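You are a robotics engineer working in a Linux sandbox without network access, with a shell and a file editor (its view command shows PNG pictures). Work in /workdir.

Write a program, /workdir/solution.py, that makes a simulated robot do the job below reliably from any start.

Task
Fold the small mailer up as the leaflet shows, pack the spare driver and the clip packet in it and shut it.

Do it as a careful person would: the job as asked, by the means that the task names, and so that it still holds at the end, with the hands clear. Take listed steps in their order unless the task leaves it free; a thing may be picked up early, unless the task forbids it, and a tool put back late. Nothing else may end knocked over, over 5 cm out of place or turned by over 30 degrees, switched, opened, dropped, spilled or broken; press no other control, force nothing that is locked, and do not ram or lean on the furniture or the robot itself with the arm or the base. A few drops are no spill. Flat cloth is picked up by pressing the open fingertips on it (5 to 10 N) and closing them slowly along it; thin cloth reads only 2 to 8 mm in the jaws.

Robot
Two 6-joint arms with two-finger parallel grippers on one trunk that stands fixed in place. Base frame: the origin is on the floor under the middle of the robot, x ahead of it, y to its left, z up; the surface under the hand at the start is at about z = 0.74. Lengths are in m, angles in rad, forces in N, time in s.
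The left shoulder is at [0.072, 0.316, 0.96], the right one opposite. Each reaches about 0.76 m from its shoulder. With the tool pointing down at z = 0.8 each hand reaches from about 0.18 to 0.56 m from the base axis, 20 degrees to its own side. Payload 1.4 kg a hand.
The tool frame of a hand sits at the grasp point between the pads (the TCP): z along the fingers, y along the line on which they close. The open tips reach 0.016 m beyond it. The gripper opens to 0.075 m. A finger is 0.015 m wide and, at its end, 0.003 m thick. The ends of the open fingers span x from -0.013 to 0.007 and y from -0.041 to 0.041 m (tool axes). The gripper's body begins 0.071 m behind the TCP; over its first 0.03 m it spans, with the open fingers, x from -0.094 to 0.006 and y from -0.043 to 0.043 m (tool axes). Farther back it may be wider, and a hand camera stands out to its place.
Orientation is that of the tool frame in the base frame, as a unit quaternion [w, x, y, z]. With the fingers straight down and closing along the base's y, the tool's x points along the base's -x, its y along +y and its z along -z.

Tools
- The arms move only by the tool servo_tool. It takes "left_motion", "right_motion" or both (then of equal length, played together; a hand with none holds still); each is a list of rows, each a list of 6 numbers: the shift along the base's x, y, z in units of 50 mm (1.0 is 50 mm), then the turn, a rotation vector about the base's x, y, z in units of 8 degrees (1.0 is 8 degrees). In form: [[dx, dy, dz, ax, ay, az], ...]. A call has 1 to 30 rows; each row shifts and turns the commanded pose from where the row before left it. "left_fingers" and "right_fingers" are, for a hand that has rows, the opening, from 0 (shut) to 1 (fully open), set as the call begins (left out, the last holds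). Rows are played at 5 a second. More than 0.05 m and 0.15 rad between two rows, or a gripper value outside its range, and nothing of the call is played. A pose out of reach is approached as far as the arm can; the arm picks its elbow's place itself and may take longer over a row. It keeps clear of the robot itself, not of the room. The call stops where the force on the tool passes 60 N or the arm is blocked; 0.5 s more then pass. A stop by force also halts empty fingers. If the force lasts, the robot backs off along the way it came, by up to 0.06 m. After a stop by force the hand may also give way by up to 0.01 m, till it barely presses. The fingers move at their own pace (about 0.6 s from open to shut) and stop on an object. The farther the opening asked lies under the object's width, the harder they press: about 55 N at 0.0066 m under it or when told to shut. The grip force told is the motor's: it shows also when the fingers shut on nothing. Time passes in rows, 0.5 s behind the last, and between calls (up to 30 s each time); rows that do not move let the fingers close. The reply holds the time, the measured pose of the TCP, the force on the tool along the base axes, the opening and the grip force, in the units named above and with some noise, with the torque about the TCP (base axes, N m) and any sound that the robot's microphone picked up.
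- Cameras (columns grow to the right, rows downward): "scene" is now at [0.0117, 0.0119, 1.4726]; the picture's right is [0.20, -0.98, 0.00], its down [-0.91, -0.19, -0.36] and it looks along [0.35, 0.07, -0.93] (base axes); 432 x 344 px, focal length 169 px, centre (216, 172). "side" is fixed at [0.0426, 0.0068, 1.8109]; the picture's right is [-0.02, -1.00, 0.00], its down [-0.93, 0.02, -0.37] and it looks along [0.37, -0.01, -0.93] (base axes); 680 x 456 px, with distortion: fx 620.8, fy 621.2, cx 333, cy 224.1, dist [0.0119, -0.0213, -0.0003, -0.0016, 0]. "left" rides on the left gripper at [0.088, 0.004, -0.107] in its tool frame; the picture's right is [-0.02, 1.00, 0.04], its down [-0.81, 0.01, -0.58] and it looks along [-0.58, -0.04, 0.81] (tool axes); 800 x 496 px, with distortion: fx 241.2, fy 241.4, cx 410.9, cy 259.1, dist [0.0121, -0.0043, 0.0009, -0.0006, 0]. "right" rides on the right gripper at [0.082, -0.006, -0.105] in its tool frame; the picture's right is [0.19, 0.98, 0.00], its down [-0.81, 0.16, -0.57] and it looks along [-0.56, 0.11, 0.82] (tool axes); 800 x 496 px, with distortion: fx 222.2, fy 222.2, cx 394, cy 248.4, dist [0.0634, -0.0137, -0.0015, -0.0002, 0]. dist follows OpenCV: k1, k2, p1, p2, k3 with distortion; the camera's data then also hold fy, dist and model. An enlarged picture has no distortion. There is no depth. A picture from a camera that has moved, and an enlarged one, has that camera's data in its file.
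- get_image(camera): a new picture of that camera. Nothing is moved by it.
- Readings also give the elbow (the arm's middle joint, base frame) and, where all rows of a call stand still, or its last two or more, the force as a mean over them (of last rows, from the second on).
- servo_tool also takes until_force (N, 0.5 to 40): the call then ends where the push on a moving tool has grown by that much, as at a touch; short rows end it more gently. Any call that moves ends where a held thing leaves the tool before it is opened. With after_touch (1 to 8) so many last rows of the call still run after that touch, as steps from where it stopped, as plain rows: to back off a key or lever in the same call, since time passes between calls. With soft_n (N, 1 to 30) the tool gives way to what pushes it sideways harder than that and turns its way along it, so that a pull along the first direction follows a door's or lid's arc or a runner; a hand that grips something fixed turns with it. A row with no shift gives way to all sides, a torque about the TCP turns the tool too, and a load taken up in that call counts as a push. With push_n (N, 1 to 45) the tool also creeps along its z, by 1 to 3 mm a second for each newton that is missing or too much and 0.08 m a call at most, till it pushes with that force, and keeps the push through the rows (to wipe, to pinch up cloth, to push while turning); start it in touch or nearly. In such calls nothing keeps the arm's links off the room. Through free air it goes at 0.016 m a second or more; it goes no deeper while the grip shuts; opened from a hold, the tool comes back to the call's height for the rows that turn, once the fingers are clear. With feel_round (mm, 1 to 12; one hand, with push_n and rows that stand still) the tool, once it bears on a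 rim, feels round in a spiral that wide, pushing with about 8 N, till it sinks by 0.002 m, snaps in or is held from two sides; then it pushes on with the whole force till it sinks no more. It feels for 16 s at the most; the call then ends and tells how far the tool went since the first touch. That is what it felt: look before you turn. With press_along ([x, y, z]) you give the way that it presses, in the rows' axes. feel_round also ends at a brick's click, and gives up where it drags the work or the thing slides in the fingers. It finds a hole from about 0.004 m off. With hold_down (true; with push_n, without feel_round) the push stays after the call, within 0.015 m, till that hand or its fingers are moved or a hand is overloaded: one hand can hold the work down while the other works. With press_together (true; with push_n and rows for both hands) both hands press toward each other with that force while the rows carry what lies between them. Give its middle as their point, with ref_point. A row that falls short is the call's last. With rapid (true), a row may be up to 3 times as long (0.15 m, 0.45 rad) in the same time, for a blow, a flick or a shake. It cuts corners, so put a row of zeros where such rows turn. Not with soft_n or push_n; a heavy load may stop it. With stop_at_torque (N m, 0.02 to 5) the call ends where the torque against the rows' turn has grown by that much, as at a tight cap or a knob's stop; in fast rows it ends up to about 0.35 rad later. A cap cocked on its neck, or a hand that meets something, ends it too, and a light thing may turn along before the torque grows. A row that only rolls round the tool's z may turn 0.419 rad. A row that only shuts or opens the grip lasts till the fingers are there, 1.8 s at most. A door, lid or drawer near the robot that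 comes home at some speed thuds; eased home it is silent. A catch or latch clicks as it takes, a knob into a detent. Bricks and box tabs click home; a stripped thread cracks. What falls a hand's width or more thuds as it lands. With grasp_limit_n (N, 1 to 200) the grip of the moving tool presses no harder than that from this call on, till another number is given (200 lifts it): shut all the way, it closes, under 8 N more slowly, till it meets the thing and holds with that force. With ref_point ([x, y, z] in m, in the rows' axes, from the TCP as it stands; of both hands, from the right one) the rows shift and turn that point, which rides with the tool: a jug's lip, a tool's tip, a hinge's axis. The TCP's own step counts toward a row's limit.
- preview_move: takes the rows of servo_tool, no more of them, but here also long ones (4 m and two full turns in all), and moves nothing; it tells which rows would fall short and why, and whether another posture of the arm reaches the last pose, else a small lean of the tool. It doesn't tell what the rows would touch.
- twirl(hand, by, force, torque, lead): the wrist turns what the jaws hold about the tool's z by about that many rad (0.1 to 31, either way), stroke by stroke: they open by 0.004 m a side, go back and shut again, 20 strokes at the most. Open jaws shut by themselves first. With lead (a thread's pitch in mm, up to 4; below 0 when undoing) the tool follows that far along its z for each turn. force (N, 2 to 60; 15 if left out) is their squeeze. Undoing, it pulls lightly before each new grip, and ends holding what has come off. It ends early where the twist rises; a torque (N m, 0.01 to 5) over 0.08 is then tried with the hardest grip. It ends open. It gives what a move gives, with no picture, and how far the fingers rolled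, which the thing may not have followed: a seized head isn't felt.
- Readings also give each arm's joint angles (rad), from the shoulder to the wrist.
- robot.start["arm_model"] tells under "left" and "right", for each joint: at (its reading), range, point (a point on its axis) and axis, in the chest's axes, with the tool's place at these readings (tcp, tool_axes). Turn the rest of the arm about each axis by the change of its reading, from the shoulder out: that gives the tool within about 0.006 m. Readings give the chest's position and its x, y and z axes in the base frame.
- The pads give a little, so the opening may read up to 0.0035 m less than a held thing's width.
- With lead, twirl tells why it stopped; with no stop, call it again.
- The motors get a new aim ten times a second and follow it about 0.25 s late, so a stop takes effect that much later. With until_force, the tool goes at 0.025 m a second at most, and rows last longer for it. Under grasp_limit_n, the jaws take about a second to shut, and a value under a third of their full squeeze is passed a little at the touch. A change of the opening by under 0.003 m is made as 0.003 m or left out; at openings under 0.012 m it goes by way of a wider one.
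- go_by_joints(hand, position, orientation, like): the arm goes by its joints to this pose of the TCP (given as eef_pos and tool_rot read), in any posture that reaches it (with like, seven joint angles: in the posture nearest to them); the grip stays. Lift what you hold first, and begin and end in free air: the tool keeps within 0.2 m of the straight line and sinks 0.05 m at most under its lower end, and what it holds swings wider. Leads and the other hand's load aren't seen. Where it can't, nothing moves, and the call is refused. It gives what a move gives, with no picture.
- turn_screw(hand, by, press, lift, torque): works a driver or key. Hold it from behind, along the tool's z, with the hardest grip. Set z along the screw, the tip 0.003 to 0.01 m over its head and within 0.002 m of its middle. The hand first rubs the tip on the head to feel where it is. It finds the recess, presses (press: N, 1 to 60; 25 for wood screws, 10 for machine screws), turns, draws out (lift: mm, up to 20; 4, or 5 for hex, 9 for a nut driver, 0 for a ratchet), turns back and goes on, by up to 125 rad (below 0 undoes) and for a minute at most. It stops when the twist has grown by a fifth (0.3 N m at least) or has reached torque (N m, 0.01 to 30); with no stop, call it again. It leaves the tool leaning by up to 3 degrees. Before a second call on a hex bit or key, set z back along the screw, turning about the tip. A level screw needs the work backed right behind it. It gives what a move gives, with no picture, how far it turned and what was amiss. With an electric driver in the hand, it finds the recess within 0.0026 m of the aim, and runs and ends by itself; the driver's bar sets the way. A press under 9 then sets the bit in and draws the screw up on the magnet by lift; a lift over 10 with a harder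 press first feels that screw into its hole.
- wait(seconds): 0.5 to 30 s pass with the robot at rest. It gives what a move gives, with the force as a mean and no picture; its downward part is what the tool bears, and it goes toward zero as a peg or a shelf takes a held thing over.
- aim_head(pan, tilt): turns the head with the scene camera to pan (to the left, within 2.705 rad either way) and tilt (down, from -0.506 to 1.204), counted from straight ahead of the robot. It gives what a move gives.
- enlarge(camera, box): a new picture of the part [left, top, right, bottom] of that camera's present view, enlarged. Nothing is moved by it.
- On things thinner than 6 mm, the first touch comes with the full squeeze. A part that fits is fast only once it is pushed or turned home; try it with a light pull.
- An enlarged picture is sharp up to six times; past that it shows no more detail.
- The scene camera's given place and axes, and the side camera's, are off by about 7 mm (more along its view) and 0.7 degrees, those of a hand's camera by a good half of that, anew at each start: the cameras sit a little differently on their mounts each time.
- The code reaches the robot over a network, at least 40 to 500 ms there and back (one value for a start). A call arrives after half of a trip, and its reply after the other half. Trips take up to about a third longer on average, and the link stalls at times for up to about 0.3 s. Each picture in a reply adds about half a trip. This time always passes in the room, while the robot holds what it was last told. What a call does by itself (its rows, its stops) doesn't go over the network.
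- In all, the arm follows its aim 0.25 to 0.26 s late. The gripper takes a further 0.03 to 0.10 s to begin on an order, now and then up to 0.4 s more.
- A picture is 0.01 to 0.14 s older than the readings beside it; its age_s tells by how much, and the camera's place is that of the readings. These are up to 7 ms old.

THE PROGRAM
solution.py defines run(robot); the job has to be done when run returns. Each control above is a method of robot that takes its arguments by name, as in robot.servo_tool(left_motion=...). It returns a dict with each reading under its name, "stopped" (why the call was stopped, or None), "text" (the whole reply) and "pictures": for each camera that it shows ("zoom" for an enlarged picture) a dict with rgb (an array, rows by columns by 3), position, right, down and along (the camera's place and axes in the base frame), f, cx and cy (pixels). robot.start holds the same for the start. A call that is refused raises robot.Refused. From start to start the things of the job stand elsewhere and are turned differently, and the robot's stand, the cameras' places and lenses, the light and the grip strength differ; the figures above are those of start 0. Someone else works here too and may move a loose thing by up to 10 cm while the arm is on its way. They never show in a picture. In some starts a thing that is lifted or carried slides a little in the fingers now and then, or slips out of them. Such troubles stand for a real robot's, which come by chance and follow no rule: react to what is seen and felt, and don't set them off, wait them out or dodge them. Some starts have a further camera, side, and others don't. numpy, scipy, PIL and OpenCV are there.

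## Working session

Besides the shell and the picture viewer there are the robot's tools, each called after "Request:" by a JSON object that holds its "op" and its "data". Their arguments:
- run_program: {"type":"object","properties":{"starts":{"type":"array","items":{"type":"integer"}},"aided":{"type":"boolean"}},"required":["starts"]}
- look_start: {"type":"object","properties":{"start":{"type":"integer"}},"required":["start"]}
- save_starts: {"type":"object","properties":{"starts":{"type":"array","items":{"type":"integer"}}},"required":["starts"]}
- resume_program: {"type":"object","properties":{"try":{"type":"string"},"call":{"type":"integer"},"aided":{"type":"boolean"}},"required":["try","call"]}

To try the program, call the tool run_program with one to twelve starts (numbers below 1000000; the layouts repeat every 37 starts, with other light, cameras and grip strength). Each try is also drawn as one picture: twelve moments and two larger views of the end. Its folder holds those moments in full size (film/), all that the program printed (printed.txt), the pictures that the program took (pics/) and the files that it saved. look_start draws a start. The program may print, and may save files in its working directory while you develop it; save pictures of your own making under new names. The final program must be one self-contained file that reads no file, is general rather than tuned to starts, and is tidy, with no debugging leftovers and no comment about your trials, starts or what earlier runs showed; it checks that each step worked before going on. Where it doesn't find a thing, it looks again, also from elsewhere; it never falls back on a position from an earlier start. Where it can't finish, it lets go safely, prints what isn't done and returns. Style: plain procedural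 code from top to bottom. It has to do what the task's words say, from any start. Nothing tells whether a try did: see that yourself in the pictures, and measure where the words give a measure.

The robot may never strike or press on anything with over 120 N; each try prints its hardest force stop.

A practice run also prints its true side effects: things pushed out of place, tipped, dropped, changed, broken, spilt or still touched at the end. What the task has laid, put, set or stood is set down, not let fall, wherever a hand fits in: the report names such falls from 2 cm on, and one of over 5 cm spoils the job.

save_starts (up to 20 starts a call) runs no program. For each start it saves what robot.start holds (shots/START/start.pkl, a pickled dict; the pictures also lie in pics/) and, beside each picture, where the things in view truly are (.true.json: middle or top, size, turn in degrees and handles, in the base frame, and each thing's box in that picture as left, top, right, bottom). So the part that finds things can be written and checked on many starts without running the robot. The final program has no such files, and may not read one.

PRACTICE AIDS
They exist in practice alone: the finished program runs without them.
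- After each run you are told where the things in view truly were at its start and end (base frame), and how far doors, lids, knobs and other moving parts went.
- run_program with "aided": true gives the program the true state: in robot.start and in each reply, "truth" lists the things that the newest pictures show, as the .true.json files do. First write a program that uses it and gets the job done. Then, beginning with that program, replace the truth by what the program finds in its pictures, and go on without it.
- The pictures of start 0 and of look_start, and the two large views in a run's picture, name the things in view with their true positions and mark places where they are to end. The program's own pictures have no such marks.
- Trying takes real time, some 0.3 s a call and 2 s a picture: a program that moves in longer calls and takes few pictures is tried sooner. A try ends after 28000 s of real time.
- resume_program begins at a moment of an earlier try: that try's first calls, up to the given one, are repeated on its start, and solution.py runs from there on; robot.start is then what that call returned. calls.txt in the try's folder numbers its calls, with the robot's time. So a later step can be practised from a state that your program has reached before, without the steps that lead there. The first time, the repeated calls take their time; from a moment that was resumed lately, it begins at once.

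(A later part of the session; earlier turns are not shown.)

```bash
cd /workdir && cat src/a_arm.py
```

```text
"""Fold the small mailer, pack the spare driver and the clip packet in it, and shut it.

Lengths are in mm and forces in N. Angles are in degrees, joint angles in rad.
The mailer's frame lies in the middle of its floor, with y toward the lid and z up.
Each fold is written for one side; with S['flip'] set it is mirrored and the hands swap roles.
"""
from itertools import product

import cv2
import numpy as np
from numpy.linalg import inv, norm
from scipy.ndimage import map_coordinates
from scipy.optimize import least_squares
from scipy.spatial.transform import Rotation

S = {}  # what is known at present: readings, calibration, the mailer's pose and its folds


# ---------------------------------------------------------------- geometry

def sin(a):
    return np.sin(np.radians(a))


def cos(a):
    return np.cos(np.radians(a))


def bearing(v):
    return np.degrees(np.arctan2(v[1], v[0]))


def pose(p, R=np.eye(3)):
    T = np.eye(4)
    T[:3, :3], T[:3, 3] = R, p
    return T


def rot(v):
    """Rotation matrix of a rotation vector in rad."""
    return cv2.Rodrigues(np.array(v, float))[0]


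def rotvec(R):
    return Rotation.from_matrix(R).as_rotvec()


def frame(p=(0, 0, 0), rx=0, ry=0, rz=0):
    """Pose at p, turned by a rotation vector in degrees."""
    return pose(p, rot(np.radians([rx, ry, rz])))


def twist(x):
    return pose(x[:3], rot(x[3:]))


def apply(T, points):
    return np.asarray(points) @ T[:3, :3].T + T[:3, 3]


# ---------------------------------------------------------------- the arms

L, R = 'left', 'right'
SIDE = {L: 1, R: -1}
OTHER = {L: R, R: L}
TIP = 17.5  # from the TCP to the fingertips
WRIST = np.array([44, 0, 166.2])  # from the wrist to the TCP, in tool axes
LIMITS = np.array([[-2.58, 2.58], [-1.53, 2.05], [0.40, 3.05], [-1.53, 1.53], [-1.53, 1.53], [-2.05, 2.05]])
STIFFNESS = np.array([80, 80, 80, 10, 10, 10.])  # N m / rad, of the motors
FLEX = np.array([.001, .001, .0018, .0055, .0055, .0055])  # rad / N m, which the motors don't read
LEAD = 130  # the farthest that a command may lie from the hand, or the arm counts as blocked
# An arm's calibration: 6 joint offsets, its mount's pose, 4 joints' sag, and its camera's pose.
CAL_MEAN = np.r_[np.zeros(12), FLEX[1:5], np.zeros(6)]
CAL_SPREAD = np.r_[[.012] * 3, [.035] * 3, [5] * 3, [.007] * 3, .001, .001, .003, .003, [4] * 3, [.006] * 3]


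def chain(h, q):
    """The TCP's pose at joint angles q, with a point on each joint's axis and the axes."""
    shoulder = np.array([60, 300 * SIDE[h], 960.])
    turned = rot([0, 0, q[0]])
    out, across, up = turned.T
    forearm = q[1] + q[2] - .2402
    p1 = shoulder + 20 * out
    p2 = p1 + 264 * (np.sin(q[1]) * out + np.cos(q[1]) * up)
    p3 = p2 + 252.3 * (np.sin(forearm) * out + np.cos(forearm) * up)
    pitched = turned @ rot([0, q[1] + q[2] + q[3], 0])
    p4 = p3 + 74 * pitched[:, 2]
    tool = pitched @ rot([q[4], 0, 0]) @ rot([0, 0, q[5]])
    return (pose(p4 + tool @ WRIST, tool), np.array([shoulder, p1, p2, p3, p4, p4]),
            np.array([up, across, across, across, pitched[:, 0], tool[:, 2]]))


def joints(h, T):
    """The joint angles that bring the TCP to T."""
    w = apply(T, -WRIST) - [60, 300 * SIDE[h], 960]
    swing = np.arctan2(w[1], w[0])
    tool = rot([0, 0, -swing]) @ T[:3, :3]
    pitch = np.arctan2(tool[0, 2], tool[2, 2]) % (2 * np.pi)
    r, z = np.hypot(w[0], w[1]) - 20 - 74 * np.sin(pitch), w[2] - 74 * np.cos(pitch)
    bend = np.arccos(np.clip((r * r + z * z - 264 ** 2 - 252.3 ** 2) / (2 * 264 * 252.3), -1, 1))
    lift = np.arctan2(r, z) - np.arctan2(252.3 * np.sin(bend), 264 + 252.3 * np.cos(bend))
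    return np.array([swing, lift, bend + .2402, pitch - lift - bend - .2402,
                     -np.arcsin(np.clip(tool[1, 2], -1, 1)), np.arctan2(tool[1, 0], tool[1, 1])])


def margin(h, T):
    """How far, in rad, the joints stay from their limits at T."""
    q = joints(h, T)
    return min((q - LIMITS[:, 0]).min(), (LIMITS[:, 1] - q).min())


def posture(h, T):
    """The joint angles at T, and the torques of the arm's own weight on the joints."""
    q = joints(h, T)
    _, P, axes = chain(h, q)
    motor = P[4] + 40 * axes[5]
    middles = np.array([(P[1] + P[2]) / 2, (P[2] + P[3]) / 2, (P[3] + P[4]) / 2, motor, .7 * motor + .3 * T[:3, 3]])
    weights = 9.8 * np.array([1.3, 1, .45, .4, .6])
    torques = np.zeros(6)
    for j in range(1, 6):
        moment = weights[j - 1:] @ (middles[j - 1:] - P[j]) / 1000
        torques[j] = moment[0] * axes[j, 1] - moment[1] * axes[j, 0]
    return q, torques


def true_pose(h, q, torques, cal):
    """Where the TCP truly is when the motors read q."""
    mount = pose([60, 300 * SIDE[h], 920])
    bent = q + cal[:6] + np.r_[0, cal[12:16], 0] * torques
    return mount @ twist(cal[6:12]) @ inv(mount) @ chain(h, bent)[0]


def reading(h):
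    return pose(1000 * np.array(S['reply'][h + '_eef_pos']),
                Rotation.from_quat(np.roll(S['reply'][h + '_tool_rot'], -1)).as_matrix())


def hand_pose(h):
    """Where the TCP truly is now, with the arm bent by what it presses on."""
    q, torques = posture(h, reading(h))
    return true_pose(h, q - FLEX * STIFFNESS * (joints(h, S['cmd'][h]) - q), torques, S['cal'][h])


# ---------------------------------------------------------------- moving
# A waypoint is a 4 x 6 array: the TCP's pose, the force to exert and the point where it acts.

def at(p, camera, lean_x=0, lean_y=0, finger=0, force=(0, 0, 0)):
    """Waypoint with a fingertip at p. The hand's camera is on the side with the given bearing, the
    wrist leans toward x and y, and finger tells how far along the tool's y that fingertip is."""
    T = frame(p, -lean_y, lean_x) @ frame(rz=camera) @ frame(rx=180) @ pose([0, -finger, -TIP])
    return np.c_[T, [*force, 0], [*p, 1]]


def loaded(way, force, point=None):
    """The same waypoint with another force."""
    return np.c_[way[:, :4], [*force, 0], way[:, 5] if point is None else [*point, 1]]


def pressed(way, force):
    return loaded(way, [0, 0, -force])


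def raised(way, height):
    return pose([0, 0, height]) @ pressed(way, 0)


def drawn(way, distance):
    """The waypoint drawn back along the fingers."""
    return pose(-distance * way[:3, 2]) @ pressed(way, 0)


def mirrored(way):
    return np.diag([-1., 1, 1, 1]) @ way @ np.diag([1., -1, 1, 1, 1, 1])


def within_limits(h, T, point):
    """The joint angles for T, or, where the joints don't allow it, for T turned a little about the point."""
    def misses(q):
        change = chain(h, q)[0] @ inv(T)
        return np.r_[apply(change, point) - point, 20 * rotvec(change[:3, :3])]

    if margin(h, T) > 0:
        return joints(h, T)
    fit = least_squares(misses, np.clip(joints(h, T), *(LIMITS + [.01, -.01]).T), bounds=LIMITS.T, max_nfev=20)
    if norm(fit.fun) > 5:
        raise InterruptedError('a pose is out of reach')
    return fit.x


def command(h, way):
    """The pose to command so that the soft arm comes to the waypoint and exerts its force."""
    T = goal = way[:, :4]
    for _ in range(3):
        q, torques = posture(h, T)
        T = chain(h, q)[0] @ inv(true_pose(h, q, torques, S['cal'][h])) @ goal
    point = apply(T @ inv(goal), way[:3, 5])
    q = within_limits(h, T, point)
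    T, P, axes = chain(h, q)
    ahead = np.cross(axes, point - P) @ way[:3, 4] / 1000 * (1 / STIFFNESS + FLEX)
    lead = norm(chain(h, q + ahead)[0][:3, 3] - T[:3, 3])
    return chain(h, np.clip(q + ahead * LEAD / max(lead, LEAD), *LIMITS.T))[0]


def call(name, **args):
    reply = getattr(S['robot'], name)(**args)
    if 'left_eef_pos' in reply:
        S['reply'] = reply
    S['clicks'] += reply['text'].count('click')
    return reply


def play(goals, step, turn_step, still, args):
    """Send the rows that lead each hand through its commanded poses. Returns why it ended early, or ''."""
    rows = {h: [] for h in goals}
    for i in range(max(map(len, goals.values()))):
        shifts = {}
        for h, poses in goals.items():
            start, end = S['cmd'][h], poses[min(i, len(poses) - 1)]
            shifts[h] = np.r_[end[:3, 3] - start[:3, 3], np.degrees(rotvec(end[:3, :3] @ start[:3, :3].T))]
            S['cmd'][h] = end
        n = 1 + int(max(max(norm(d[:3]) / step, norm(d[3:]) / turn_step) for d in shifts.values()))
        for h, d in shifts.items():
            rows[h] += [(d / n / [50, 50, 50, 8, 8, 8]).tolist()] * n
    rows = {h + '_motion': own + [[0] * 6] * still for h, own in rows.items()}
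    for first in range(0, max(map(len, rows.values())), 30):
        reply = call('servo_tool', **{key: own[first:first + 30] for key, own in rows.items()}, **args)
        if reply['stopped'] or 'out of reach' in reply['text']:
            S['cmd'].update({h: reading(h) for h in (SIDE if reply['stopped'] else goals)})
            return reply['stopped'] or 'a pose is out of reach'
    return ''


def go(paths, jaws=None, grip=None, step=30, turn_step=7, still=0):
    """Move the hands through waypoints in the base frame. jaws holds openings, grip limits their force."""
    args = {h + '_fingers': min(gap / 75, 1) for h, gap in (jaws or {}).items()}
    if grip:
        args['grasp_limit_n'] = grip
    goals = {h: [command(h, way) for way in np.reshape(path, (-1, 4, 6))] for h, path in paths.items()}
    ends = {h: [goals[h][-1] if h in goals else S['cmd'][h]] for h in SIDE}
    for _ in range(3):
        why = play(goals, step, turn_step, still, args)
        if 'left the tool' not in why:
            break
        goals = ends  # card that gives way in the jaws also ends a call, and both hands slacken
    if why:
        raise InterruptedError(why)


def who(role):
    return OTHER[role] if S['flip'] else role


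def placed(path):
    """Waypoints given in the mailer's frame, in the base frame."""
    return S['box'] @ (mirrored(np.array(path)) if S['flip'] else np.array(path))


def act(role, path, jaws=None, other=None, **args):
    """Move one hand, and with other the second one too, through waypoints in the mailer's frame."""
    h = who(role)
    paths = {h: placed(path)} if other is None else {h: placed(path), OTHER[h]: placed(other)}
    go(paths, None if jaws is None else {h: jaws}, **args)


def act_both(path, jaws=None, **args):
    """Move the two hands as mirror images of each other."""
    go({who(L): placed(path), who(R): placed(mirrored(np.array(path)))},
       None if jaws is None else {L: jaws, R: jaws}, **args)


def fingertip(role, finger=0):
    """Where a fingertip is now, in the mailer's frame."""
    return apply(inv(S['box']) @ hand_pose(who(role)), [0, -finger if S['flip'] else finger, TIP])


def shortfall(h, way):
    """By how much the fingertip has stayed short of a waypoint."""
    return way[:3, 5] - apply(hand_pose(h) @ inv(way[:, :4]), way[:3, 5])


def gap(h):
    return 1000 * S['reply'][h + '_finger_gap']


def wait(seconds):
    call('wait', seconds=seconds)


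def trim(h):
    """In free air the readings show what is being commanded; keep the own count in line with them."""
    error = inv(S['cmd'][h]) @ reading(h)
    if norm(error[:3, 3]) > 12 or norm(rotvec(error[:3, :3])) > .04:
        S['trims'][h] = 0
    S['trims'][h] = min(S['trims'][h] + 1, 8)
    S['cmd'][h] = S['cmd'][h] @ twist(np.r_[error[:3, 3], rotvec(error[:3, :3])] / S['trims'][h])


def swing_to(h, way):
    """Waypoints along a straight line to way, turning the wrist the way round that its joints allow."""
    start = hand_pose(h)
    q0, q1 = joints(h, start), joints(h, way)
    path = []
    for t in (1 / 3, 2 / 3):
        swung = chain(h, q0 * (1 - t) + q1 * t)[0]
        straight = pose(start[:3, 3] * (1 - t) + way[:3, 3] * t, swung[:3, :3])
        path.append((straight if margin(h, straight) > .05 else swung) @ inv(way[:, :4]) @ way)
    return path + [way]


def approach(role, way, jaws):
    """Bring a hand through free air to a waypoint in the mailer's frame."""
    h = who(role)
    go({h: swing_to(h, placed(way))}, {h: jaws}, step=40)


def hold_down(role, way, force, run_up=110):
    """Set a fingertip on the card and keep pressing."""
    approach(role, drawn(way, run_up), jaws=0)
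    act(role, drawn(way, 7))
    act(role, [way, pressed(way, 3)], step=6)
    act(role, [pressed(way, force * k / 3) for k in (1, 2, 3)], step=15)


def ease_off(role, way, force):
    """End what hold_down began and draw the hand back. The jaws part, lest card be caught between them."""
    act(role, [pressed(way, f) for f in (force * 2 / 3, force / 3, 3)], jaws=6, step=20)
    act(role, [pressed(way, -3), raised(drawn(way, 30), 10)], step=12)
    act(role, raised(drawn(way, 90), 10))


def stand_by(place=(330, 340, 170), camera=125):
    """Bring both hands, open, to their own sides, with their cameras toward the middle."""
    x, y, z = place
    go({h: swing_to(h, at([x, s * y, S['table'] + z], s * camera)) for h, s in SIDE.items()},
       {L: 75, R: 75}, grip=200, step=40, still=1)
    for h in SIDE:
        trim(h)


def let_go():
    """Take the force off both hands, open them, draw them back and lift them at the shoulders."""
    jaws = {h: gap(h) + 25 if gap(h) > 1 else 0 for h in SIDE}
    for (back, lift), h in product(((0, 0), (50, 0), (0, .2)), SIDE):
        T = chain(h, joints(h, hand_pose(h)) - [0, lift, 0, 0, 0, 0])[0] @ pose([0, 0, -back])
        try:
            go({h: np.c_[T, np.zeros(4), T[:, 3]]}, {h: jaws[h]}, grip=200, step=15, still=2)
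        except (InterruptedError, S['robot'].Refused):
            continue
        if lift:
            trim(h)
```

```bash
cd /workdir && cat src/b_model.py && cat src/e_items.py
```

```text
# ---------------------------------------------------------------- the mailer

def mailer_panels():
    """For each panel of the flat blank: its parent, a point on its crease, the direction away from the
    crease, and its corners."""
    halves = {
        'floor': (None, (0, 0), (0, 0), [(88.3, -51.5), (88.3, 51.5)]),
        'front': ('floor', (0, -51.5), (0, -1), [(84.8, -109.4), (84.8, -51)]),
        'back': ('floor', (0, 51.5), (0, 1), [(84.8, 51), (84.8, 109.4)]),
        'lid': ('back', (0, 109.4), (0, 1), [(77, 109), (77, 209)]),
        'tuck': ('lid', (0, 209), (0, 1), [(72.4, 208.5), (72.4, 242), (66, 254), (53, 260.7)])}
    sided = {
        'front ear': ('front', 84.8, [(84.3, -54.8), (132, -54.8), (132, -91), (106.8, -105.8), (84.3, -107.2)]),
        'back ear': ('back', 84.8, [(84.3, 54.8), (132, 54.8), (132, 91), (106.8, 105.8), (84.3, 107.2)]),
        'outer': ('floor', 88.3, [(87.8, -52.9), (146.4, -52.9), (146.4, 52.9), (87.8, 52.9)]),
        'top': ('outer', 146.4, [(145.4, -48.7), (154, -48.5), (154, 48.5), (145.4, 48.7)]),
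        'inner': ('top', 153, [(152.5, -48.5), (208.7, -45.6), (208.7, 45.6), (152.5, 48.5)]),
        'wing': ('lid', 77, [(76.5, 112.3), (92.6, 116.7), (110, 131.5), (125.9, 154.4), (125.9, 184.7), (76.5, 202.6)])}
    panels = {name: (parent, point, way, np.array(half + [(-x, y) for x, y in half[::-1]]))
              for name, (parent, point, way, half) in halves.items()}
    for (side, s), (name, (parent, x, corners)) in product(SIDE.items(), sided.items()):
        parent = parent if parent in halves else f'{side} {parent}'
        panels[f'{side} {name}'] = (parent, (-s * x, 0), (-s, 0), np.array(corners) * [-s, 1])
    return panels


PANELS = mailer_panels()
CARD = 1.5  # half of the card's thickness
HALF_OUTLINE = [
    (0, -98.3), (5.5, -99.8), (9.6, -103.9), (11.1, -109.4), (84.8, -109.4), (85, -107.2), (106.8, -105.8),
    (132.1, -91.2), (132.1, -58.8), (128, -54.8), (84.8, -54.8), (84.8, -51.5), (88.2, -51.5), (94, -52.9),
    (146.3, -52.9), (146.3, -48.7), (208.7, -45.6), (208.7, -10.2), (211.9, -7.8), (211.9, 7.8), (208.7, 10.2),
    (208.7, 45.6), (146.3, 48.7), (146.3, 52.9), (94, 52.9), (88.2, 51.5), (84.8, 51.5), (84.8, 54.8), (128, 54.8),
    (132.1, 58.8), (132.1, 91.2), (106.8, 105.8), (85, 107.2), (84.8, 109.4), (77, 109.4), (77, 112.3),
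    (85.5, 113.6), (92.6, 116.7), (101.4, 122.8), (110, 131.5), (120, 144.6), (125.9, 154.4), (125.9, 184.7),
    (77, 202.6), (77, 209), (72.4, 209), (72.4, 238.5), (71, 246.5), (66.2, 254), (58.7, 259.1), (50.7, 260.7)]
OUTLINE = np.array([(x, y, CARD) for x, y in HALF_OUTLINE] + [(-x, y, CARD) for x, y in HALF_OUTLINE[:0:-1]])
MIDDLE = np.array([0, 50, 0])  # of the flat blank


def panel_pose(name, folds):
    """Takes a point of a panel from its place in the flat blank to its place in the folded mailer."""
    parent, (x, y), (dx, dy), _ = PANELS[name]
    if parent is None:
        return np.eye(4)
    angle = folds.get(name, 0)
    return panel_pose(parent, folds) @ frame([x, y, 0], angle * dy, -angle * dx) @ pose([-x, -y, 0])


def on_panel(name, folds, point):
    """A point of a panel when so folded, and the direction in which a push folds it further."""
    T = panel_pose(name, folds)
    return apply(T, point), T[:3, 2]


def own(name):
    """The name of such a panel on the side that is being worked on."""
    return f'{who(L)} {name}'


# ---------------------------------------------------------------- the driver and the packet

DRIVER, PACKET = 'spare driver', 'clip packet'
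SIZES = {DRIVER: (76, 36, 18), PACKET: (70, 45, 16)}  # roughly, and without the driver's blue terminals
UPRIGHT_GRIPS = [at([0, 0, -CARD], camera) for camera in (0, 180)]


def working_place(yaw):
    """Where the mailer is folded: lid to one side for the first two walls, then lid away from the robot."""
    a, b = S['edge']
    return frame([np.clip(a + 75 + 60 * abs(b), 410, 458), -70 * cos(yaw), S['table']], rz=yaw)


def tints(view, points):
    """The colours at these points, as logarithms of their ratios to the table's colour."""
    return np.log((colours_at(view, points) + 4) / (S['colours'][view['camera']][0] + 4))


def spot_item(name, view, area):
    """Look for an item in a part of a picture. Notes its pose and tells whether it was found."""
    height, cell = SIZES[name][2], 1.5
    top, foot = (tints(view, map_points(area, cell, z - CARD)) for z in (height, 3))
    if name == PACKET:
        mask = np.all([morph(t[..., 1] - t[..., 2] > .8, cv2.MORPH_CLOSE, 5) for t in (top, foot)], 0)
    else:
        light, grey = np.clip(128 + 100 * top.mean(2), 0, 255), np.ptp(top, axis=2) < .3
        ground = np.where(grey & (light > 80), light, np.median(np.r_[128, light[grey & (light > 80)]]))
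        mask = morph(grey & (light - 19 > cv2.medianBlur(ground.astype(np.uint8), 81)), cv2.MORPH_CLOSE, 7)
    found = []
    for contour in cv2.findContours(morph(mask, cv2.MORPH_OPEN, 7), cv2.RETR_EXTERNAL, cv2.CHAIN_APPROX_NONE)[0]:
        middle, sides, yaw = cv2.minAreaRect((contour[:, 0, ::-1] * cell + [area[0], area[2]]).astype(np.float32))
        item = frame([*middle, S['table']], rz=yaw + 90 * (sides[0] < sides[1]))
        misfit = abs(np.log((np.sort(sides)[::-1] + cell) / SIZES[name][:2])).max()
        ends = tints(view, apply(item, [[(s * (max(sides) / 2 + d), 0, 7) for d in range(1, 12)] for s in (-1, 1)]))
        if misfit < .35 and (name == PACKET or np.mean(ends[..., 2] - ends[..., 0] > .3) > .15):
            found.append((misfit, item))
    if found:
        S['items'][name] = min(found, key=lambda one: one[0])[1]
    return bool(found)


def around(item):
    x, y, _ = item[:3, 3]
    return x - 160, x + 160, y - 160, y + 160


def find_item(name):
    """Look for an item where it was last seen, then all over the table, then with the hands' cameras."""
    near = S['edge'][0]
    areas = [(near - 80, near + 440, y - 260, y + 260) for y in (-390, 390, 0)]
    areas = [around(S['items'][name])] + areas if name in S['items'] else areas
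    stand_by(WIDE, 180)
    for area in areas:
        corners = [(x, y, S['table']) for x, y in product(area[:2], area[2:])]
        if spot_item(name, close_up(corners, 0), area):
            return
    for place in ((330, 340, 170), (330, 520, 220), (450, 250, 260)):
        stand_by(place)
        if any(spot_item(name, photo(h), (near - 80, near + 440, -650, 650)) for h in SIDE):
            return
    raise RuntimeError(f'the {name} was not found')


def hovering(way):
    return pose([-40 * way[0, 2], -40 * way[1, 2], 75]) @ way


def fits(h, way):
    """Whether a hand can take a pose and rise from it, with room to spare toward the robot's body."""
    parts = apply(way, [(85, 0, -115), (-70, 40, -85), (-70, -40, -85), (-44, 0, -166)])
    room = norm(np.maximum(abs(parts) - [150, 400, 850], 0), axis=1).min()
    return room > 55 and all(margin(h, T) > .06 for T in (way, pose([10, 0, 35]) @ way, hovering(way)))


def handy_grip(item):
    """The hand and the upright grip with which an item is best taken for packing, or None."""
    h = L if item[1, 3] > 0 else R
    grip = max(UPRIGHT_GRIPS, key=lambda grip: margin(h, item @ grip))
    return (h, grip) if fits(h, item @ grip) else None


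def take(h, name, grip):
    """Look at an item from just above, and close the jaws on it."""
    before = S['items'][name]
    go({h: swing_to(h, hovering(before @ grip))}, {h: 75}, grip=200, step=40, still=2)
    seen = spot_item(name, photo(h), around(before))
    change = inv(before) @ S['items'][name]
    if not seen or norm(change[:3, 3]) > 35 or abs(change[1, 0]) > .3:
        raise InterruptedError(f'the {name} has been moved')
    way = S['items'][name] @ frame(rz=180 * (change[0, 0] < 0)) @ grip
    go({h: raised(way, 25)}, still=1)
    way = pose(shortfall(h, raised(way, 25))) @ way
    go({h: [way, pressed(way, 2)]}, step=10, still=1)
    go({h: pressed(way, 1)}, {h: 0}, grip=12, still=5)
    carry(h, raised(way, 30), 12)


def carry(h, path, step=25):
    go({h: path}, step=step)
    if gap(h) < 12:
        raise InterruptedError('the jaws are empty')


def put_down(h, way, above):
    """Lower the held item until it bears, open just enough and draw the fingers out."""
    carry(h, [drawn(way, 20), pressed(way, 1.5)], 10)
    go({h: way}, {h: gap(h) + 7}, grip=200, still=3)
    go({h: [drawn(way, 20), above]}, step=14)


def needed_room():
    """The cells of the table's map that the blank and the hands will sweep over."""
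    points = map_points()
    needed = (abs(points[..., 1]) < 300) & (points[..., 0] < working_place(0)[0, 3] + 280)
    if not S['folds']['back']:
        shift = turning_place() - apply(S['box'], MIDDLE)
        needed |= np.any([footprint(pose(t * shift) @ S['box']) for t in np.linspace(0, 1, 12)], 0)
    return needed


def distance_from(cells):
    return GRID * cv2.distanceTransform(1 - cells.astype(np.uint8), cv2.DIST_L2, 5)


def is_parked(name):
    x, y, _ = S['items'][name][:3, 3]
    room = sample(distance_from(needed_room()), np.array([[y - AREA[2], x - AREA[0]]]) / GRID)
    return room[0] > 45 and handy_grip(S['items'][name]) is not None


def parking_spots(name):
    """For each hand, the best poses in which an item would be out of the way and handy."""
    points = map_points()
    room = distance_from(needed_room())
    table = distance_from(1 - morph(table_mask(colours_at(photo('scene'), points)), cv2.MORPH_CLOSE, 21))
    free = (room > 56) & (table > 35) & (behind_edge(points) > 55) & (behind_edge(points) < 330)
    for other, item in S['items'].items():
        free &= (other == name) | (norm(points - item[:3, 3], axis=2) > 115)
    cost = norm(points - S['items'][name][:3, 3], axis=2) - 3 * np.minimum([room, table, behind_edge(points)], 75).sum(0)
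    spots = {}
    for h, s in SIDE.items():
        near = (free & (np.hypot(points[..., 0] - 60, points[..., 1] - 300 * s) < 480) & (points[..., 1] * s > 0))[::5, ::3]
        best = points[::5, ::3][near][cost[::5, ::3][near].argsort()[:60]]
        poses = (frame(p, rz=yaw) for p, yaw in product(best, range(0, 360, 30)))
        spots[h] = [T for T in poses if handy_grip(pose([12, 0, 0]) @ T) and handy_grip(pose([-12, 0, 0]) @ T)]
    return spots


def park(name):
    """Move an item to where it is out of the way and handy, with the plainest grip that reaches both places."""
    item, spots = S['items'][name], parking_spots(name)
    options = product((0, -12, 12), (0, -10, 10, -20, 20), range(-50, 51, 10), (0, -7, 7, -14, 14))
    for along, skew, lean, tilt in sorted(options, key=lambda option: np.abs(option) @ [2, 2, 1, 4]):
        for h, camera in product(SIDE, (0, 180)):
            grip = at([along, 0, 25 * sin(abs(tilt)) + 6 * sin(abs(lean)) - CARD], camera + skew, lean, tilt)
            spot = next((T for T in spots[h] if fits(h, T @ grip)), None) if fits(h, item @ grip) else None
            if spot is not None:
                take(h, name, grip)
                carry(h, swing_to(h, raised(spot @ grip, 30)))
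                S['items'][name] = spot
                put_down(h, spot @ grip, hovering(spot @ grip))
                return
    raise RuntimeError(f'the {name} is out of reach')


def pack(name):
    """Lay an item along the back of the box, the packet on the driver. The hand tilts to get past the lid."""
    h, grip = handy_grip(S['items'][name])
    S['flip'] = h == R
    take(h, name, grip)
    half = (gap(h) + 1) / 2
    height, tilt = (CARD, 23) if name == DRIVER else (SIZES[DRIVER][2], 16)
    way = frame([0, 22 - half, height], rx=tilt) @ at([0, half, 0], 180)
    over = at([0, -12, 100], 180, -5, -22)
    carry(h, swing_to(h, placed(pose([-230, -10, 0]) @ over)))
    carry(h, placed(over))
    S['items'][name] = S['box'] @ pose([0, 22, 0])
    put_down(h, pose(shortfall(h, placed(over)) * [1, 1, 0]) @ placed(way), placed(over))
    act(L, pose([-150, -10, 20]) @ over)


def is_packed(name):
    x, y, _ = apply(inv(S['box']), S['items'][name][:3, 3])
    return abs(x) < 66 and abs(y) < 42


# ---------------------------------------------------------------- bringing the blank to its place

# Pairs of places on the blank's outline between which two fingertips can hold it: x, y and the outward bearing.
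CLASPS = [[(0, -103, 270), (0, 263, 90)]] + [
    [(137 * s, -58, 270 + 45 * s), (x * s, y, 90 + turn * s)] for s in (-1, 1) for x, y, turn in ((-137, 58, 45), (-80, 209, 55))]


def turning_place():
    return np.array([np.interp(S['edge'][0], [180, 250, 350], [395, 445, 480]), 0, S['table']])


def clasp_blank(poses):
    """How the hands can hold the blank by its edges while it goes through these poses: for each hand, the
    waypoints beside the edge, at it and, for the pressure, beyond it, in the mailer's frame."""
    def across(clasp):
        return abs(bearing(poses[3][:2, :2] @ np.subtract(*clasp)[:2]) - 90)

    for clasp in sorted(CLASPS + [c[::-1] for c in CLASPS], key=across)[:3]:
        axis, ways = bearing(np.subtract(*clasp)), {}
        for ((h, s), (x, y, out)), lean in product(zip(SIDE.items(), clasp), (0, 10, -10, 20, 30, 40)):
            way = pressed(frame([x, y, -CARD], rz=axis - 90) @ at([0, 0, 6 * sin(abs(lean))], 180, -lean, 12 * s), 5)
            beside = pose([18 * cos(out), 18 * sin(out), 0]) @ way
            if h not in ways and all(behind_edge((T @ beside)[:3, 5]) > 22 and fits(h, T @ way) for T in poses):
                ways[h] = np.array([beside, way, pose([-28 * s * cos(axis), -28 * s * sin(axis), 0]) @ way])
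        if len(ways) == 2:
            return ways
    return None


def slide_blank(shift, turn):
    """Set a fingertip of each hand on the table beside the flat blank, and slide it between them."""
    def shortfalls(T):
        return np.array([shortfall(h, T @ ways[h][1]) * [1, 1, 0] for h in SIDE])

    middle = apply(S['box'], MIDDLE)
    for share in (1, .5, .25):
        poses = [frame(middle + t * shift, rz=t * turn) @ pose(-middle) @ S['box'] for t in np.linspace(0, share, 7)]
        ways = clasp_blank(poses)
        if ways:
            break
    else:
        raise RuntimeError('the flat mailer is out of reach')
    go({h: swing_to(h, poses[0] @ raised(ways[h][0], 35)) for h in SIDE}, {L: 0, R: 0}, step=40)
    go({h: poses[0] @ [raised(ways[h][0], 8), ways[h][0]] for h in SIDE}, step=12)
    go({h: poses[0] @ ways[h][1:] for h in SIDE}, step=10, still=1)
    misfit = shortfalls(poses[0]) - shortfalls(poses[0]).mean(0)
    lags = np.zeros((2, 3))
    for T in poses[1:] + poses[-1:] * 2:
        go({h: pose(lag) @ T @ ways[h][2] for h, lag in zip(SIDE, lags)}, step=14)
        lags = np.clip(lags + .8 * (shortfalls(T) - misfit), -30, 30)
    go({h: poses[-1] @ [ways[h][1], raised(ways[h][0], 8), raised(ways[h][0], 35)] for h in SIDE}, step=15)


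def slide_to(goal, yaw, tolerance):
    """Bring the blank's middle to the goal and turn it to yaw, if given, stroke by stroke."""
    for _ in range(12):
        shift = (goal - apply(S['box'], MIDDLE)) * [1, 1, 0]
        turn = 0 if yaw is None else bearing((inv(S['box']) @ frame(rz=yaw))[:, 0])
        size = norm([*shift, 2.5 * turn])
        if size < tolerance:
            return
        perform(lambda: slide_blank(shift * min(1, 130 / size), turn * min(1, 130 / size)))
        find_blank()
        tolerance += 1
    raise RuntimeError("the flat mailer doesn't follow the fingers")
```

```bash
cd /workdir && cat src/c_see.py
```

```text
# ---------------------------------------------------------------- cameras

GRID = 4  # mm per cell of a map of the table
AREA = (100, 900, -700, 700)  # what such a map covers: x from and to, y from and to
HEAD_SPREAD = np.array([7, 7, 12, .012, .012, .012])


def given_pose(picture):
    u, _, vt = np.linalg.svd(np.c_[picture['right'], picture['down'], picture['along']])
    return pose(1000 * np.array(picture['position']), u @ vt)


def view_of(camera, picture):
    """A picture together with the transform from the base frame to its camera's frame."""
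    if camera == 'scene':
        T = given_pose(picture) @ twist(S['head'])
    else:
        T = hand_pose(camera) @ inv(reading(camera)) @ given_pose(picture) @ twist(S['cal'][camera][16:])
    return dict(picture, camera=camera, rgb=picture['rgb'].astype(np.float32), base=inv(T))


def photo(camera):
    return view_of(camera, call('get_image', camera=camera)['pictures'][camera])


def pixels(view, Q):
    """Where points given in the camera's frame show in its picture."""
    z = np.maximum(Q[..., 2], 1)
    x, y = Q[..., 0] / z, Q[..., 1] / z
    if view.get('dist') is not None:
        k1, k2, p1, p2, k3 = view['dist']
        r = np.minimum(x * x + y * y, 4.5)
        g = 1 + r * (k1 + r * (k2 + r * k3))
        x, y = x * g + 2 * p1 * x * y + p2 * (r + 2 * x * x), y * g + p1 * (r + 2 * y * y) + 2 * p2 * x * y
    return np.stack([view['cx'] - .5 + view['f'] * x, view['cy'] - .5 + view.get('fy', view['f']) * y], -1)


def close_up(points, border):
    """An enlarged picture from the scene camera that shows these points with a border round them."""
    scene = S['scene']
    Q = apply(scene['base'], points)
    uv = pixels(scene, Q)
    size = np.array(scene['rgb'].shape[1::-1])
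    share = np.max((np.ptp(uv, axis=0) + 2 * border * scene['f'] / Q[:, 2].mean()) / size)
    half = np.clip(share, 1 / 6, .99) * size / 2
    middle = np.clip((uv.min(0) + uv.max(0)) / 2, half, size - half)
    box = np.r_[middle - half, middle + half].round().astype(int).tolist()
    return view_of('scene', call('enlarge', camera='scene', box=box)['pictures']['zoom'])


def sample(image, uv):
    return map_coordinates(image, [uv[..., 1], uv[..., 0]], order=1, mode='nearest')


def blur(image, sigma):
    return cv2.GaussianBlur(image.astype(np.float32), (0, 0), sigma)


def morph(mask, operation, size):
    return cv2.morphologyEx(mask.astype(np.uint8), operation, np.ones((size, size), np.uint8))


def map_points(area=AREA, cell=GRID, height=0):
    """A grid of points on a level plane at a height over the table: rows along x, columns along y."""
    x, y = np.meshgrid(np.arange(*area[:2], cell), np.arange(*area[2:], cell), indexing='ij')
    return np.dstack([x, y, np.full(x.shape, S['table'] + height)])


def colours_at(view, points):
    """The colours that a picture shows at a grid of points; black where they are out of view."""
    uv = pixels(view, apply(view['base'], points)).astype(np.float32)
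    return cv2.remap(view['rgb'], np.clip(uv, -9, 9999), None, cv2.INTER_LINEAR)


def footprint(box):
    """The cells of the table's map that the flat blank covers when it lies at box."""
    cells = (apply(box, OUTLINE)[:, 1::-1] - [AREA[2], AREA[0]]) / GRID
    shape = (AREA[1] - AREA[0]) // GRID, (AREA[3] - AREA[2]) // GRID
    return cv2.fillPoly(np.zeros(shape, np.uint8), [np.round(cells).astype(np.int32)], 1)


# ---------------------------------------------------------------- the flat blank and the table

def search_blank(view, yaws):
    """Where the blank's brown shape fits a picture best, and how well, up to 1."""
    top = colours_at(view, map_points()) + 4
    warmth = np.log(top[..., 0] / top[..., 2])
    seen = top.min(2) > 4
    cool = np.percentile(warmth[50:150, 75:275][seen[50:150, 75:275]], 25)
    warmth = np.where(seen, np.clip(warmth - cool, .15, .6), .25).astype(np.float32)
    best = 0, None
    for yaw in yaws:
        box = frame([AREA[0] + 240, AREA[2] + 240, S['table']], rz=yaw) @ pose(-MIDDLE)
        inside = footprint(box)[:120, :120].astype(np.float32)
        ring = morph(inside, cv2.MORPH_DILATE, 11) - inside
        score = cv2.matchTemplate(warmth, inside / inside.sum() - ring / ring.sum(), cv2.TM_CCORR) / .45
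        if score.max() > best[0]:
            i, j = np.unravel_index(score.argmax(), score.shape)
            best = score.max(), pose([i * GRID, j * GRID, 0]) @ box
    return best


def outline_samples():
    """Points along the blank's outline and its two slots, with the outward directions there."""
    slots = [np.array([(x - 2.35, -10.9, CARD), (x - 2.35, 10.9, CARD), (x + 2.35, 10.9, CARD), (x + 2.35, -10.9, CARD)])
             for x in (-81.6, 81.6)]
    points, normals = [], []
    for loop in [OUTLINE] + slots:
        for a, b in zip(loop, np.roll(loop, -1, 0)):
            n = int(norm(b - a) / 4)
            if norm(b - a) >= 5 and abs(a[0] + b[0]) < 420:
                points += [a + (b - a) * (k + .5) / n for k in range(n)]
                normals += [np.cross(b - a, [0, 0, 1]) / norm(b - a)] * n
    return np.array(points), np.array(normals)


def find_edges(view, M, warmth, hidden, reach):
    """Outline points, the pixels within reach of them where the brown ends, and the normals there."""
    points, normals = outline_samples()
    Q = apply(M, points)
    uv = pixels(view, Q)
    along = pixels(view, apply(M, points + .1 * np.cross([0, 0, 1], normals))) - uv
    across = along[:, ::-1] * [1, -1] / (norm(along, axis=1)[:, None] + 1e-12)
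    scale = np.sum(across * (pixels(view, apply(M, points + normals)) - uv), 1)
    across *= np.sign(scale)[:, None]
    offsets = np.arange(-reach, reach + .01, .5)
    lines = uv[:, None] + offsets[:, None] * across[:, None]
    drop = sample(warmth, lines - across[:, None]) - sample(warmth, lines + across[:, None])
    k = np.clip(drop.argmax(1), 1, len(offsets) - 2)
    before, peak, after = (drop[np.arange(len(k)), k + d] for d in (-1, 0, 1))
    fine = np.clip((before - after) / np.minimum(before - 2 * peak + after, -1e-6) / 4, -.5, .5)
    found = uv + (offsets[k] + fine)[:, None] * across
    narrow = (abs(points[:, 0]) < 131) & (abs(points[:, 1]) < 56)
    good = ((uv > 4) & (uv < np.array(warmth.shape[::-1]) - 5)).all(1) & (norm(Q[:, :2], axis=1) < 1.9 * Q[:, 2])
    good &= (~narrow | (abs(scale) > 1.5) & (reach < 6)) & (peak > 9) & (sample(hidden, found) < .1)
    return points[good], found[good], across[good]


def fit_blank(view, box):
    """Fit the blank's outline to a picture. Gives its pose in the camera's frame and a weight matrix for
    errors of that pose, or None if the outline isn't there."""
    warmth, light = blur(view['rgb'][..., 0] - view['rgb'][..., 2], .8), blur(view['rgb'].mean(2), 1)
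    dark = light < .55 * np.median(light[warmth > .7 * np.percentile(warmth, 97)])
    hidden = morph(morph(dark, cv2.MORPH_OPEN, 7), cv2.MORPH_DILATE, 9).astype(np.float32)
    M = view['base'] @ box
    units = np.array([10, 10, 10, .01, .01, .01])

    def misses(x):
        return np.sum((pixels(view, apply(twist(x * units) @ M, points)) - found) * across, 1)

    for reach in (30, 20, 12, 6, 3, 2.5):
        points, found, across = find_edges(view, M, warmth, hidden, reach)
        if len(points) < 50:
            return None
        damping = np.repeat([reach / 3, .1], 3)
        fit = least_squares(lambda x: np.r_[misses(x), damping * x], np.zeros(6), loss='cauchy',
                            f_scale=max(.4, reach / 6))
        M = twist(fit.x * units) @ M
    left_over = misses(np.zeros(6))
    if np.median(abs(left_over)) > .45:
        return None
    J = np.array([(misses(d * 1e-3) - left_over) / 1e-3 for d in np.eye(6)]).T / units
    covariance = inv(J.T @ J + 1e-6 * np.eye(6)) + np.diag([.2] * 3 + [.0008] * 3) ** 2
    return M, np.linalg.cholesky(inv(covariance)).T


def learn_colours(view, box):
    """Note how the table and the card look to this camera."""
    points, inside = map_points(), footprint(box)
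    top = colours_at(view, points)
    card = np.median(top[(morph(inside, cv2.MORPH_ERODE, 5) > 0) & (top[..., 0] > 1.1 * top[..., 2])], 0)
    ring = morph(inside, cv2.MORPH_DILATE, 25) > morph(inside, cv2.MORPH_DILATE, 7)
    ring &= (points[..., 0] > apply(box, MIDDLE)[0] - 30) & (top.mean(2) > .5 * card.mean())
    S['colours'][view['camera']] = np.median(top[ring], 0), card


def find_blank():
    """Find the flat blank with the scene camera. Returns the sighting, for the calibration."""
    for pan in (None, .3, -.3, 0):
        if pan is not None:
            stand_by(WIDE, 180)
            call('aim_head', pan=pan, tilt=1.0)
        S['scene'] = photo('scene')
        score, box = search_blank(S['scene'], range(0, 360, 4))
        if score < .25:
            continue
        view = close_up(apply(box, OUTLINE), 40)
        fit = fit_blank(view, box)
        if fit:
            seen = inv(view['base']) @ fit[0]
            eye, middle = inv(view['base'])[:3, 3], apply(seen, MIDDLE)
            middle = eye + (middle - eye) * (S['table'] - eye[2]) / (middle[2] - eye[2])
            S['box'] = frame(middle, rz=bearing(seen[:, 0])) @ pose(-MIDDLE)
            learn_colours(view, S['box'])
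            return {'camera': 'scene', 'mount': given_pose(view), 'fit': fit}
    raise RuntimeError('the flat mailer was not found')


def table_mask(top):
    """The cells of a map that have the table's colour."""
    ratio = np.log((blur(top, .7) + 4) / (S['colours']['scene'][0] + 4))
    return (np.ptp(ratio, axis=2) < .11) & (abs(ratio.mean(2)) < .35)


def find_table_edge():
    """The table's near edge, as a and b in x = a + b y."""
    top = colours_at(close_up(map_points((150, 460, -450, 460), 150).reshape(-1, 3), 0), map_points())
    table, light = table_mask(top).astype(np.float32), np.log(top.mean(2) + 4)
    a, b, y = np.meshgrid(np.arange(150, 480, 2.), np.arange(-.4, .4, .01), np.arange(-400, 401, 8), indexing='ij')
    uv = np.stack([y - AREA[2], a + b * y - AREA[0]], -1) / GRID
    step = np.clip(sample(light, uv + [0, 1]) - sample(light, uv - [0, 1]), 0, .3)
    score = (step * sample(table, uv + [0, 3]) * sample(table, uv + [0, 10])).sum(2)
    return a[..., 0].flat[score.argmax()], b[..., 0].flat[score.argmax()]


def behind_edge(points):
    """How far points lie from the table's near edge."""
    a, b = S['edge']
    return (points[..., 0] - a - b * points[..., 1]) / np.hypot(1, b)


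# ---------------------------------------------------------------- calibration

WIDE = (150, 580, 250)  # a place for the hands that leaves the whole table in view


def fingertip_marks(opening):
    return np.array([[5.5, s * (opening / 2 + 1), 15] for s in (-1, 1)])


def find_fingertips(view, mount, opening):
    """The pixels of both dark fingertips in a hand's picture, or None if their ground isn't plain."""
    light, tips = blur(view['rgb'].mean(2), .7), []
    for mark in fingertip_marks(opening):
        tip, shank = pixels(view, apply(inv(mount), [mark, mark - [5, -np.sign(mark[1]), 15]]))
        along = (tip - shank) / norm(tip - shank) * view['f'] / 250
        grid = (tip + np.arange(-30, 22, .25)[:, None, None] * along
                + np.arange(-24, 24, .25)[:, None] * [along[1], -along[0]])
        patch = sample(light, grid)
        finger, ground = np.percentile(patch[:60], 8), np.median(patch[130:])
        labels = cv2.connectedComponents((patch < (finger + ground) / 2).astype(np.uint8))[1]
        if ground - finger < 20 or patch[170:].std() > 12 or not labels[0].any():
            return None
        i, j = np.nonzero(labels == np.bincount(labels[0][labels[0] > 0]).argmax())
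        tips.append(grid[i.max(), j[i >= i.max() - 4]].mean(0))
    return np.array(tips)


def sight_blank(h, search):
    """What a hand's camera sees of the blank, as a list of one sighting or none."""
    view = photo(h)
    mount = inv(reading(h)) @ given_pose(view)
    tips = find_fingertips(view, mount, gap(h))
    if tips is not None:
        S['tips'][h].append({'pixels': tips, 'view': dict(view, rgb=None), 'mount': mount, 'gap': gap(h)})
    box = search_blank(view, bearing(S['box'][:, 0]) + np.arange(-12, 13, 3))[1] if search else S['box']
    fit = None if box is None else fit_blank(view, box)
    if not fit:
        return []
    if search:
        learn_colours(dict(view, base=fit[0] @ inv(S['box'])), S['box'])
    return [{'camera': h, 'mount': mount, 'fit': fit, 'posture': posture(h, reading(h))}]


def calibrate(sightings):
    """Fit the errors of both arms and all cameras to these sightings of the blank and to earlier ones."""
    S['rounds'].append((S['box'], sightings))

    def unpack(x):
        boxes = [pose([20 * u, 20 * v, 741 + 10 * x[50] - box[2, 3]]) @ box @ frame(rz=3 * w)
                 for (box, _), (u, v, w) in zip(S['rounds'], x[51:].reshape(-1, 3))]
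        return {L: CAL_MEAN + x[:22] * CAL_SPREAD, R: CAL_MEAN + x[22:44] * CAL_SPREAD}, x[44:50] * HEAD_SPREAD, boxes

    def misses(x):
        cal, head, boxes = unpack(x)
        out = [x]
        for box, (_, seen) in zip(boxes, S['rounds']):
            for one in seen:
                h, (M, weight) = one['camera'], one['fit']
                if h == 'scene':
                    camera = one['mount'] @ twist(head)
                else:
                    camera = true_pose(h, *one['posture'], cal[h]) @ one['mount'] @ twist(cal[h][16:])
                D = inv(camera) @ box @ inv(M)
                miss = weight @ np.r_[D[:3, 3], D[2, 1], D[0, 2], D[1, 0]]
                out.append(miss / (1 + miss @ miss / tolerance ** 2) ** .25)
        for h, tips in S['tips'].items():
            for last in tips[-1:]:
                marks = apply(inv(last['mount'] @ twist(cal[h][16:])), fingertip_marks(last['gap']))
                out.append((pixels(last['view'], marks) - np.median([t['pixels'] for t in tips], 0)).ravel() / .4)
        return np.concatenate(out)

    x = np.zeros(51 + 3 * len(S['rounds']))
    for tolerance in (1000, 4):
        x = least_squares(misses, x, max_nfev=5, method='trf', x_scale=10).x
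    S['cal'], S['head'], boxes = unpack(x)
    S['box'], S['table'] = boxes[-1], boxes[-1][2, 3]
    S['scene'] = view_of('scene', S['scene'])


def calibrate_roughly():
    """Look at the blank from well above, wherever it lies."""
    stand_by()
    sightings = [find_blank()]
    middle = apply(S['box'], MIDDLE)
    for h, s in SIDE.items():
        sightings += sight_blank(h, True)
        y = np.clip(s * middle[1] + 60, 70, 260)
        facing = np.clip(bearing([300 - middle[0], y + 40 - s * middle[1]]) % 360, 110, 180)
        for x, z, turned, lean in ((370, 130, -35, 0), (370, 100, 35, 0), (400, 110, 0, 20)):
            way = at([x, s * y, S['table'] + z], s * (facing + turned), lean * cos(facing), s * lean * sin(facing))
            go({h: swing_to(h, way)}, still=1)
            trim(h)
            sightings += sight_blank(h, True)
        stand_by()
    calibrate(sightings)


def calibrate_closely():
    """Look at the blank in its working place, from postures like those of the work."""
    sightings = [find_blank()]
    poses = [((-30, 60, 90), 150, 10, 0), ((-10, 70, 50), 150, 0, 70), ((20, 40, 60), 145, 45, 80),
             ((20, 50, 60), 100, 35, 0), ((30, 50, 60), 185, 35, 0), ((40, 40, 60), 125, 50, -80),
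             ((-10, 70, 50), 150, 0, -70)]
    middle = apply(S['box'], MIDDLE)
    for h, s in SIDE.items():
        seen = sight_blank(h, True)
        for (x, y, z), side, lean, roll in poses:
            way = at(middle + [x, s * y, z], s * (side - roll), lean * cos(side), s * lean * sin(side))
            go({h: swing_to(h, way)}, still=1)
            trim(h)
            seen += sight_blank(h, False)
        stand_by()
        if len(seen) < 4:
            raise RuntimeError(f"the {h} hand's camera doesn't make out the mailer")
        sightings += seen
    calibrate(sightings)
```

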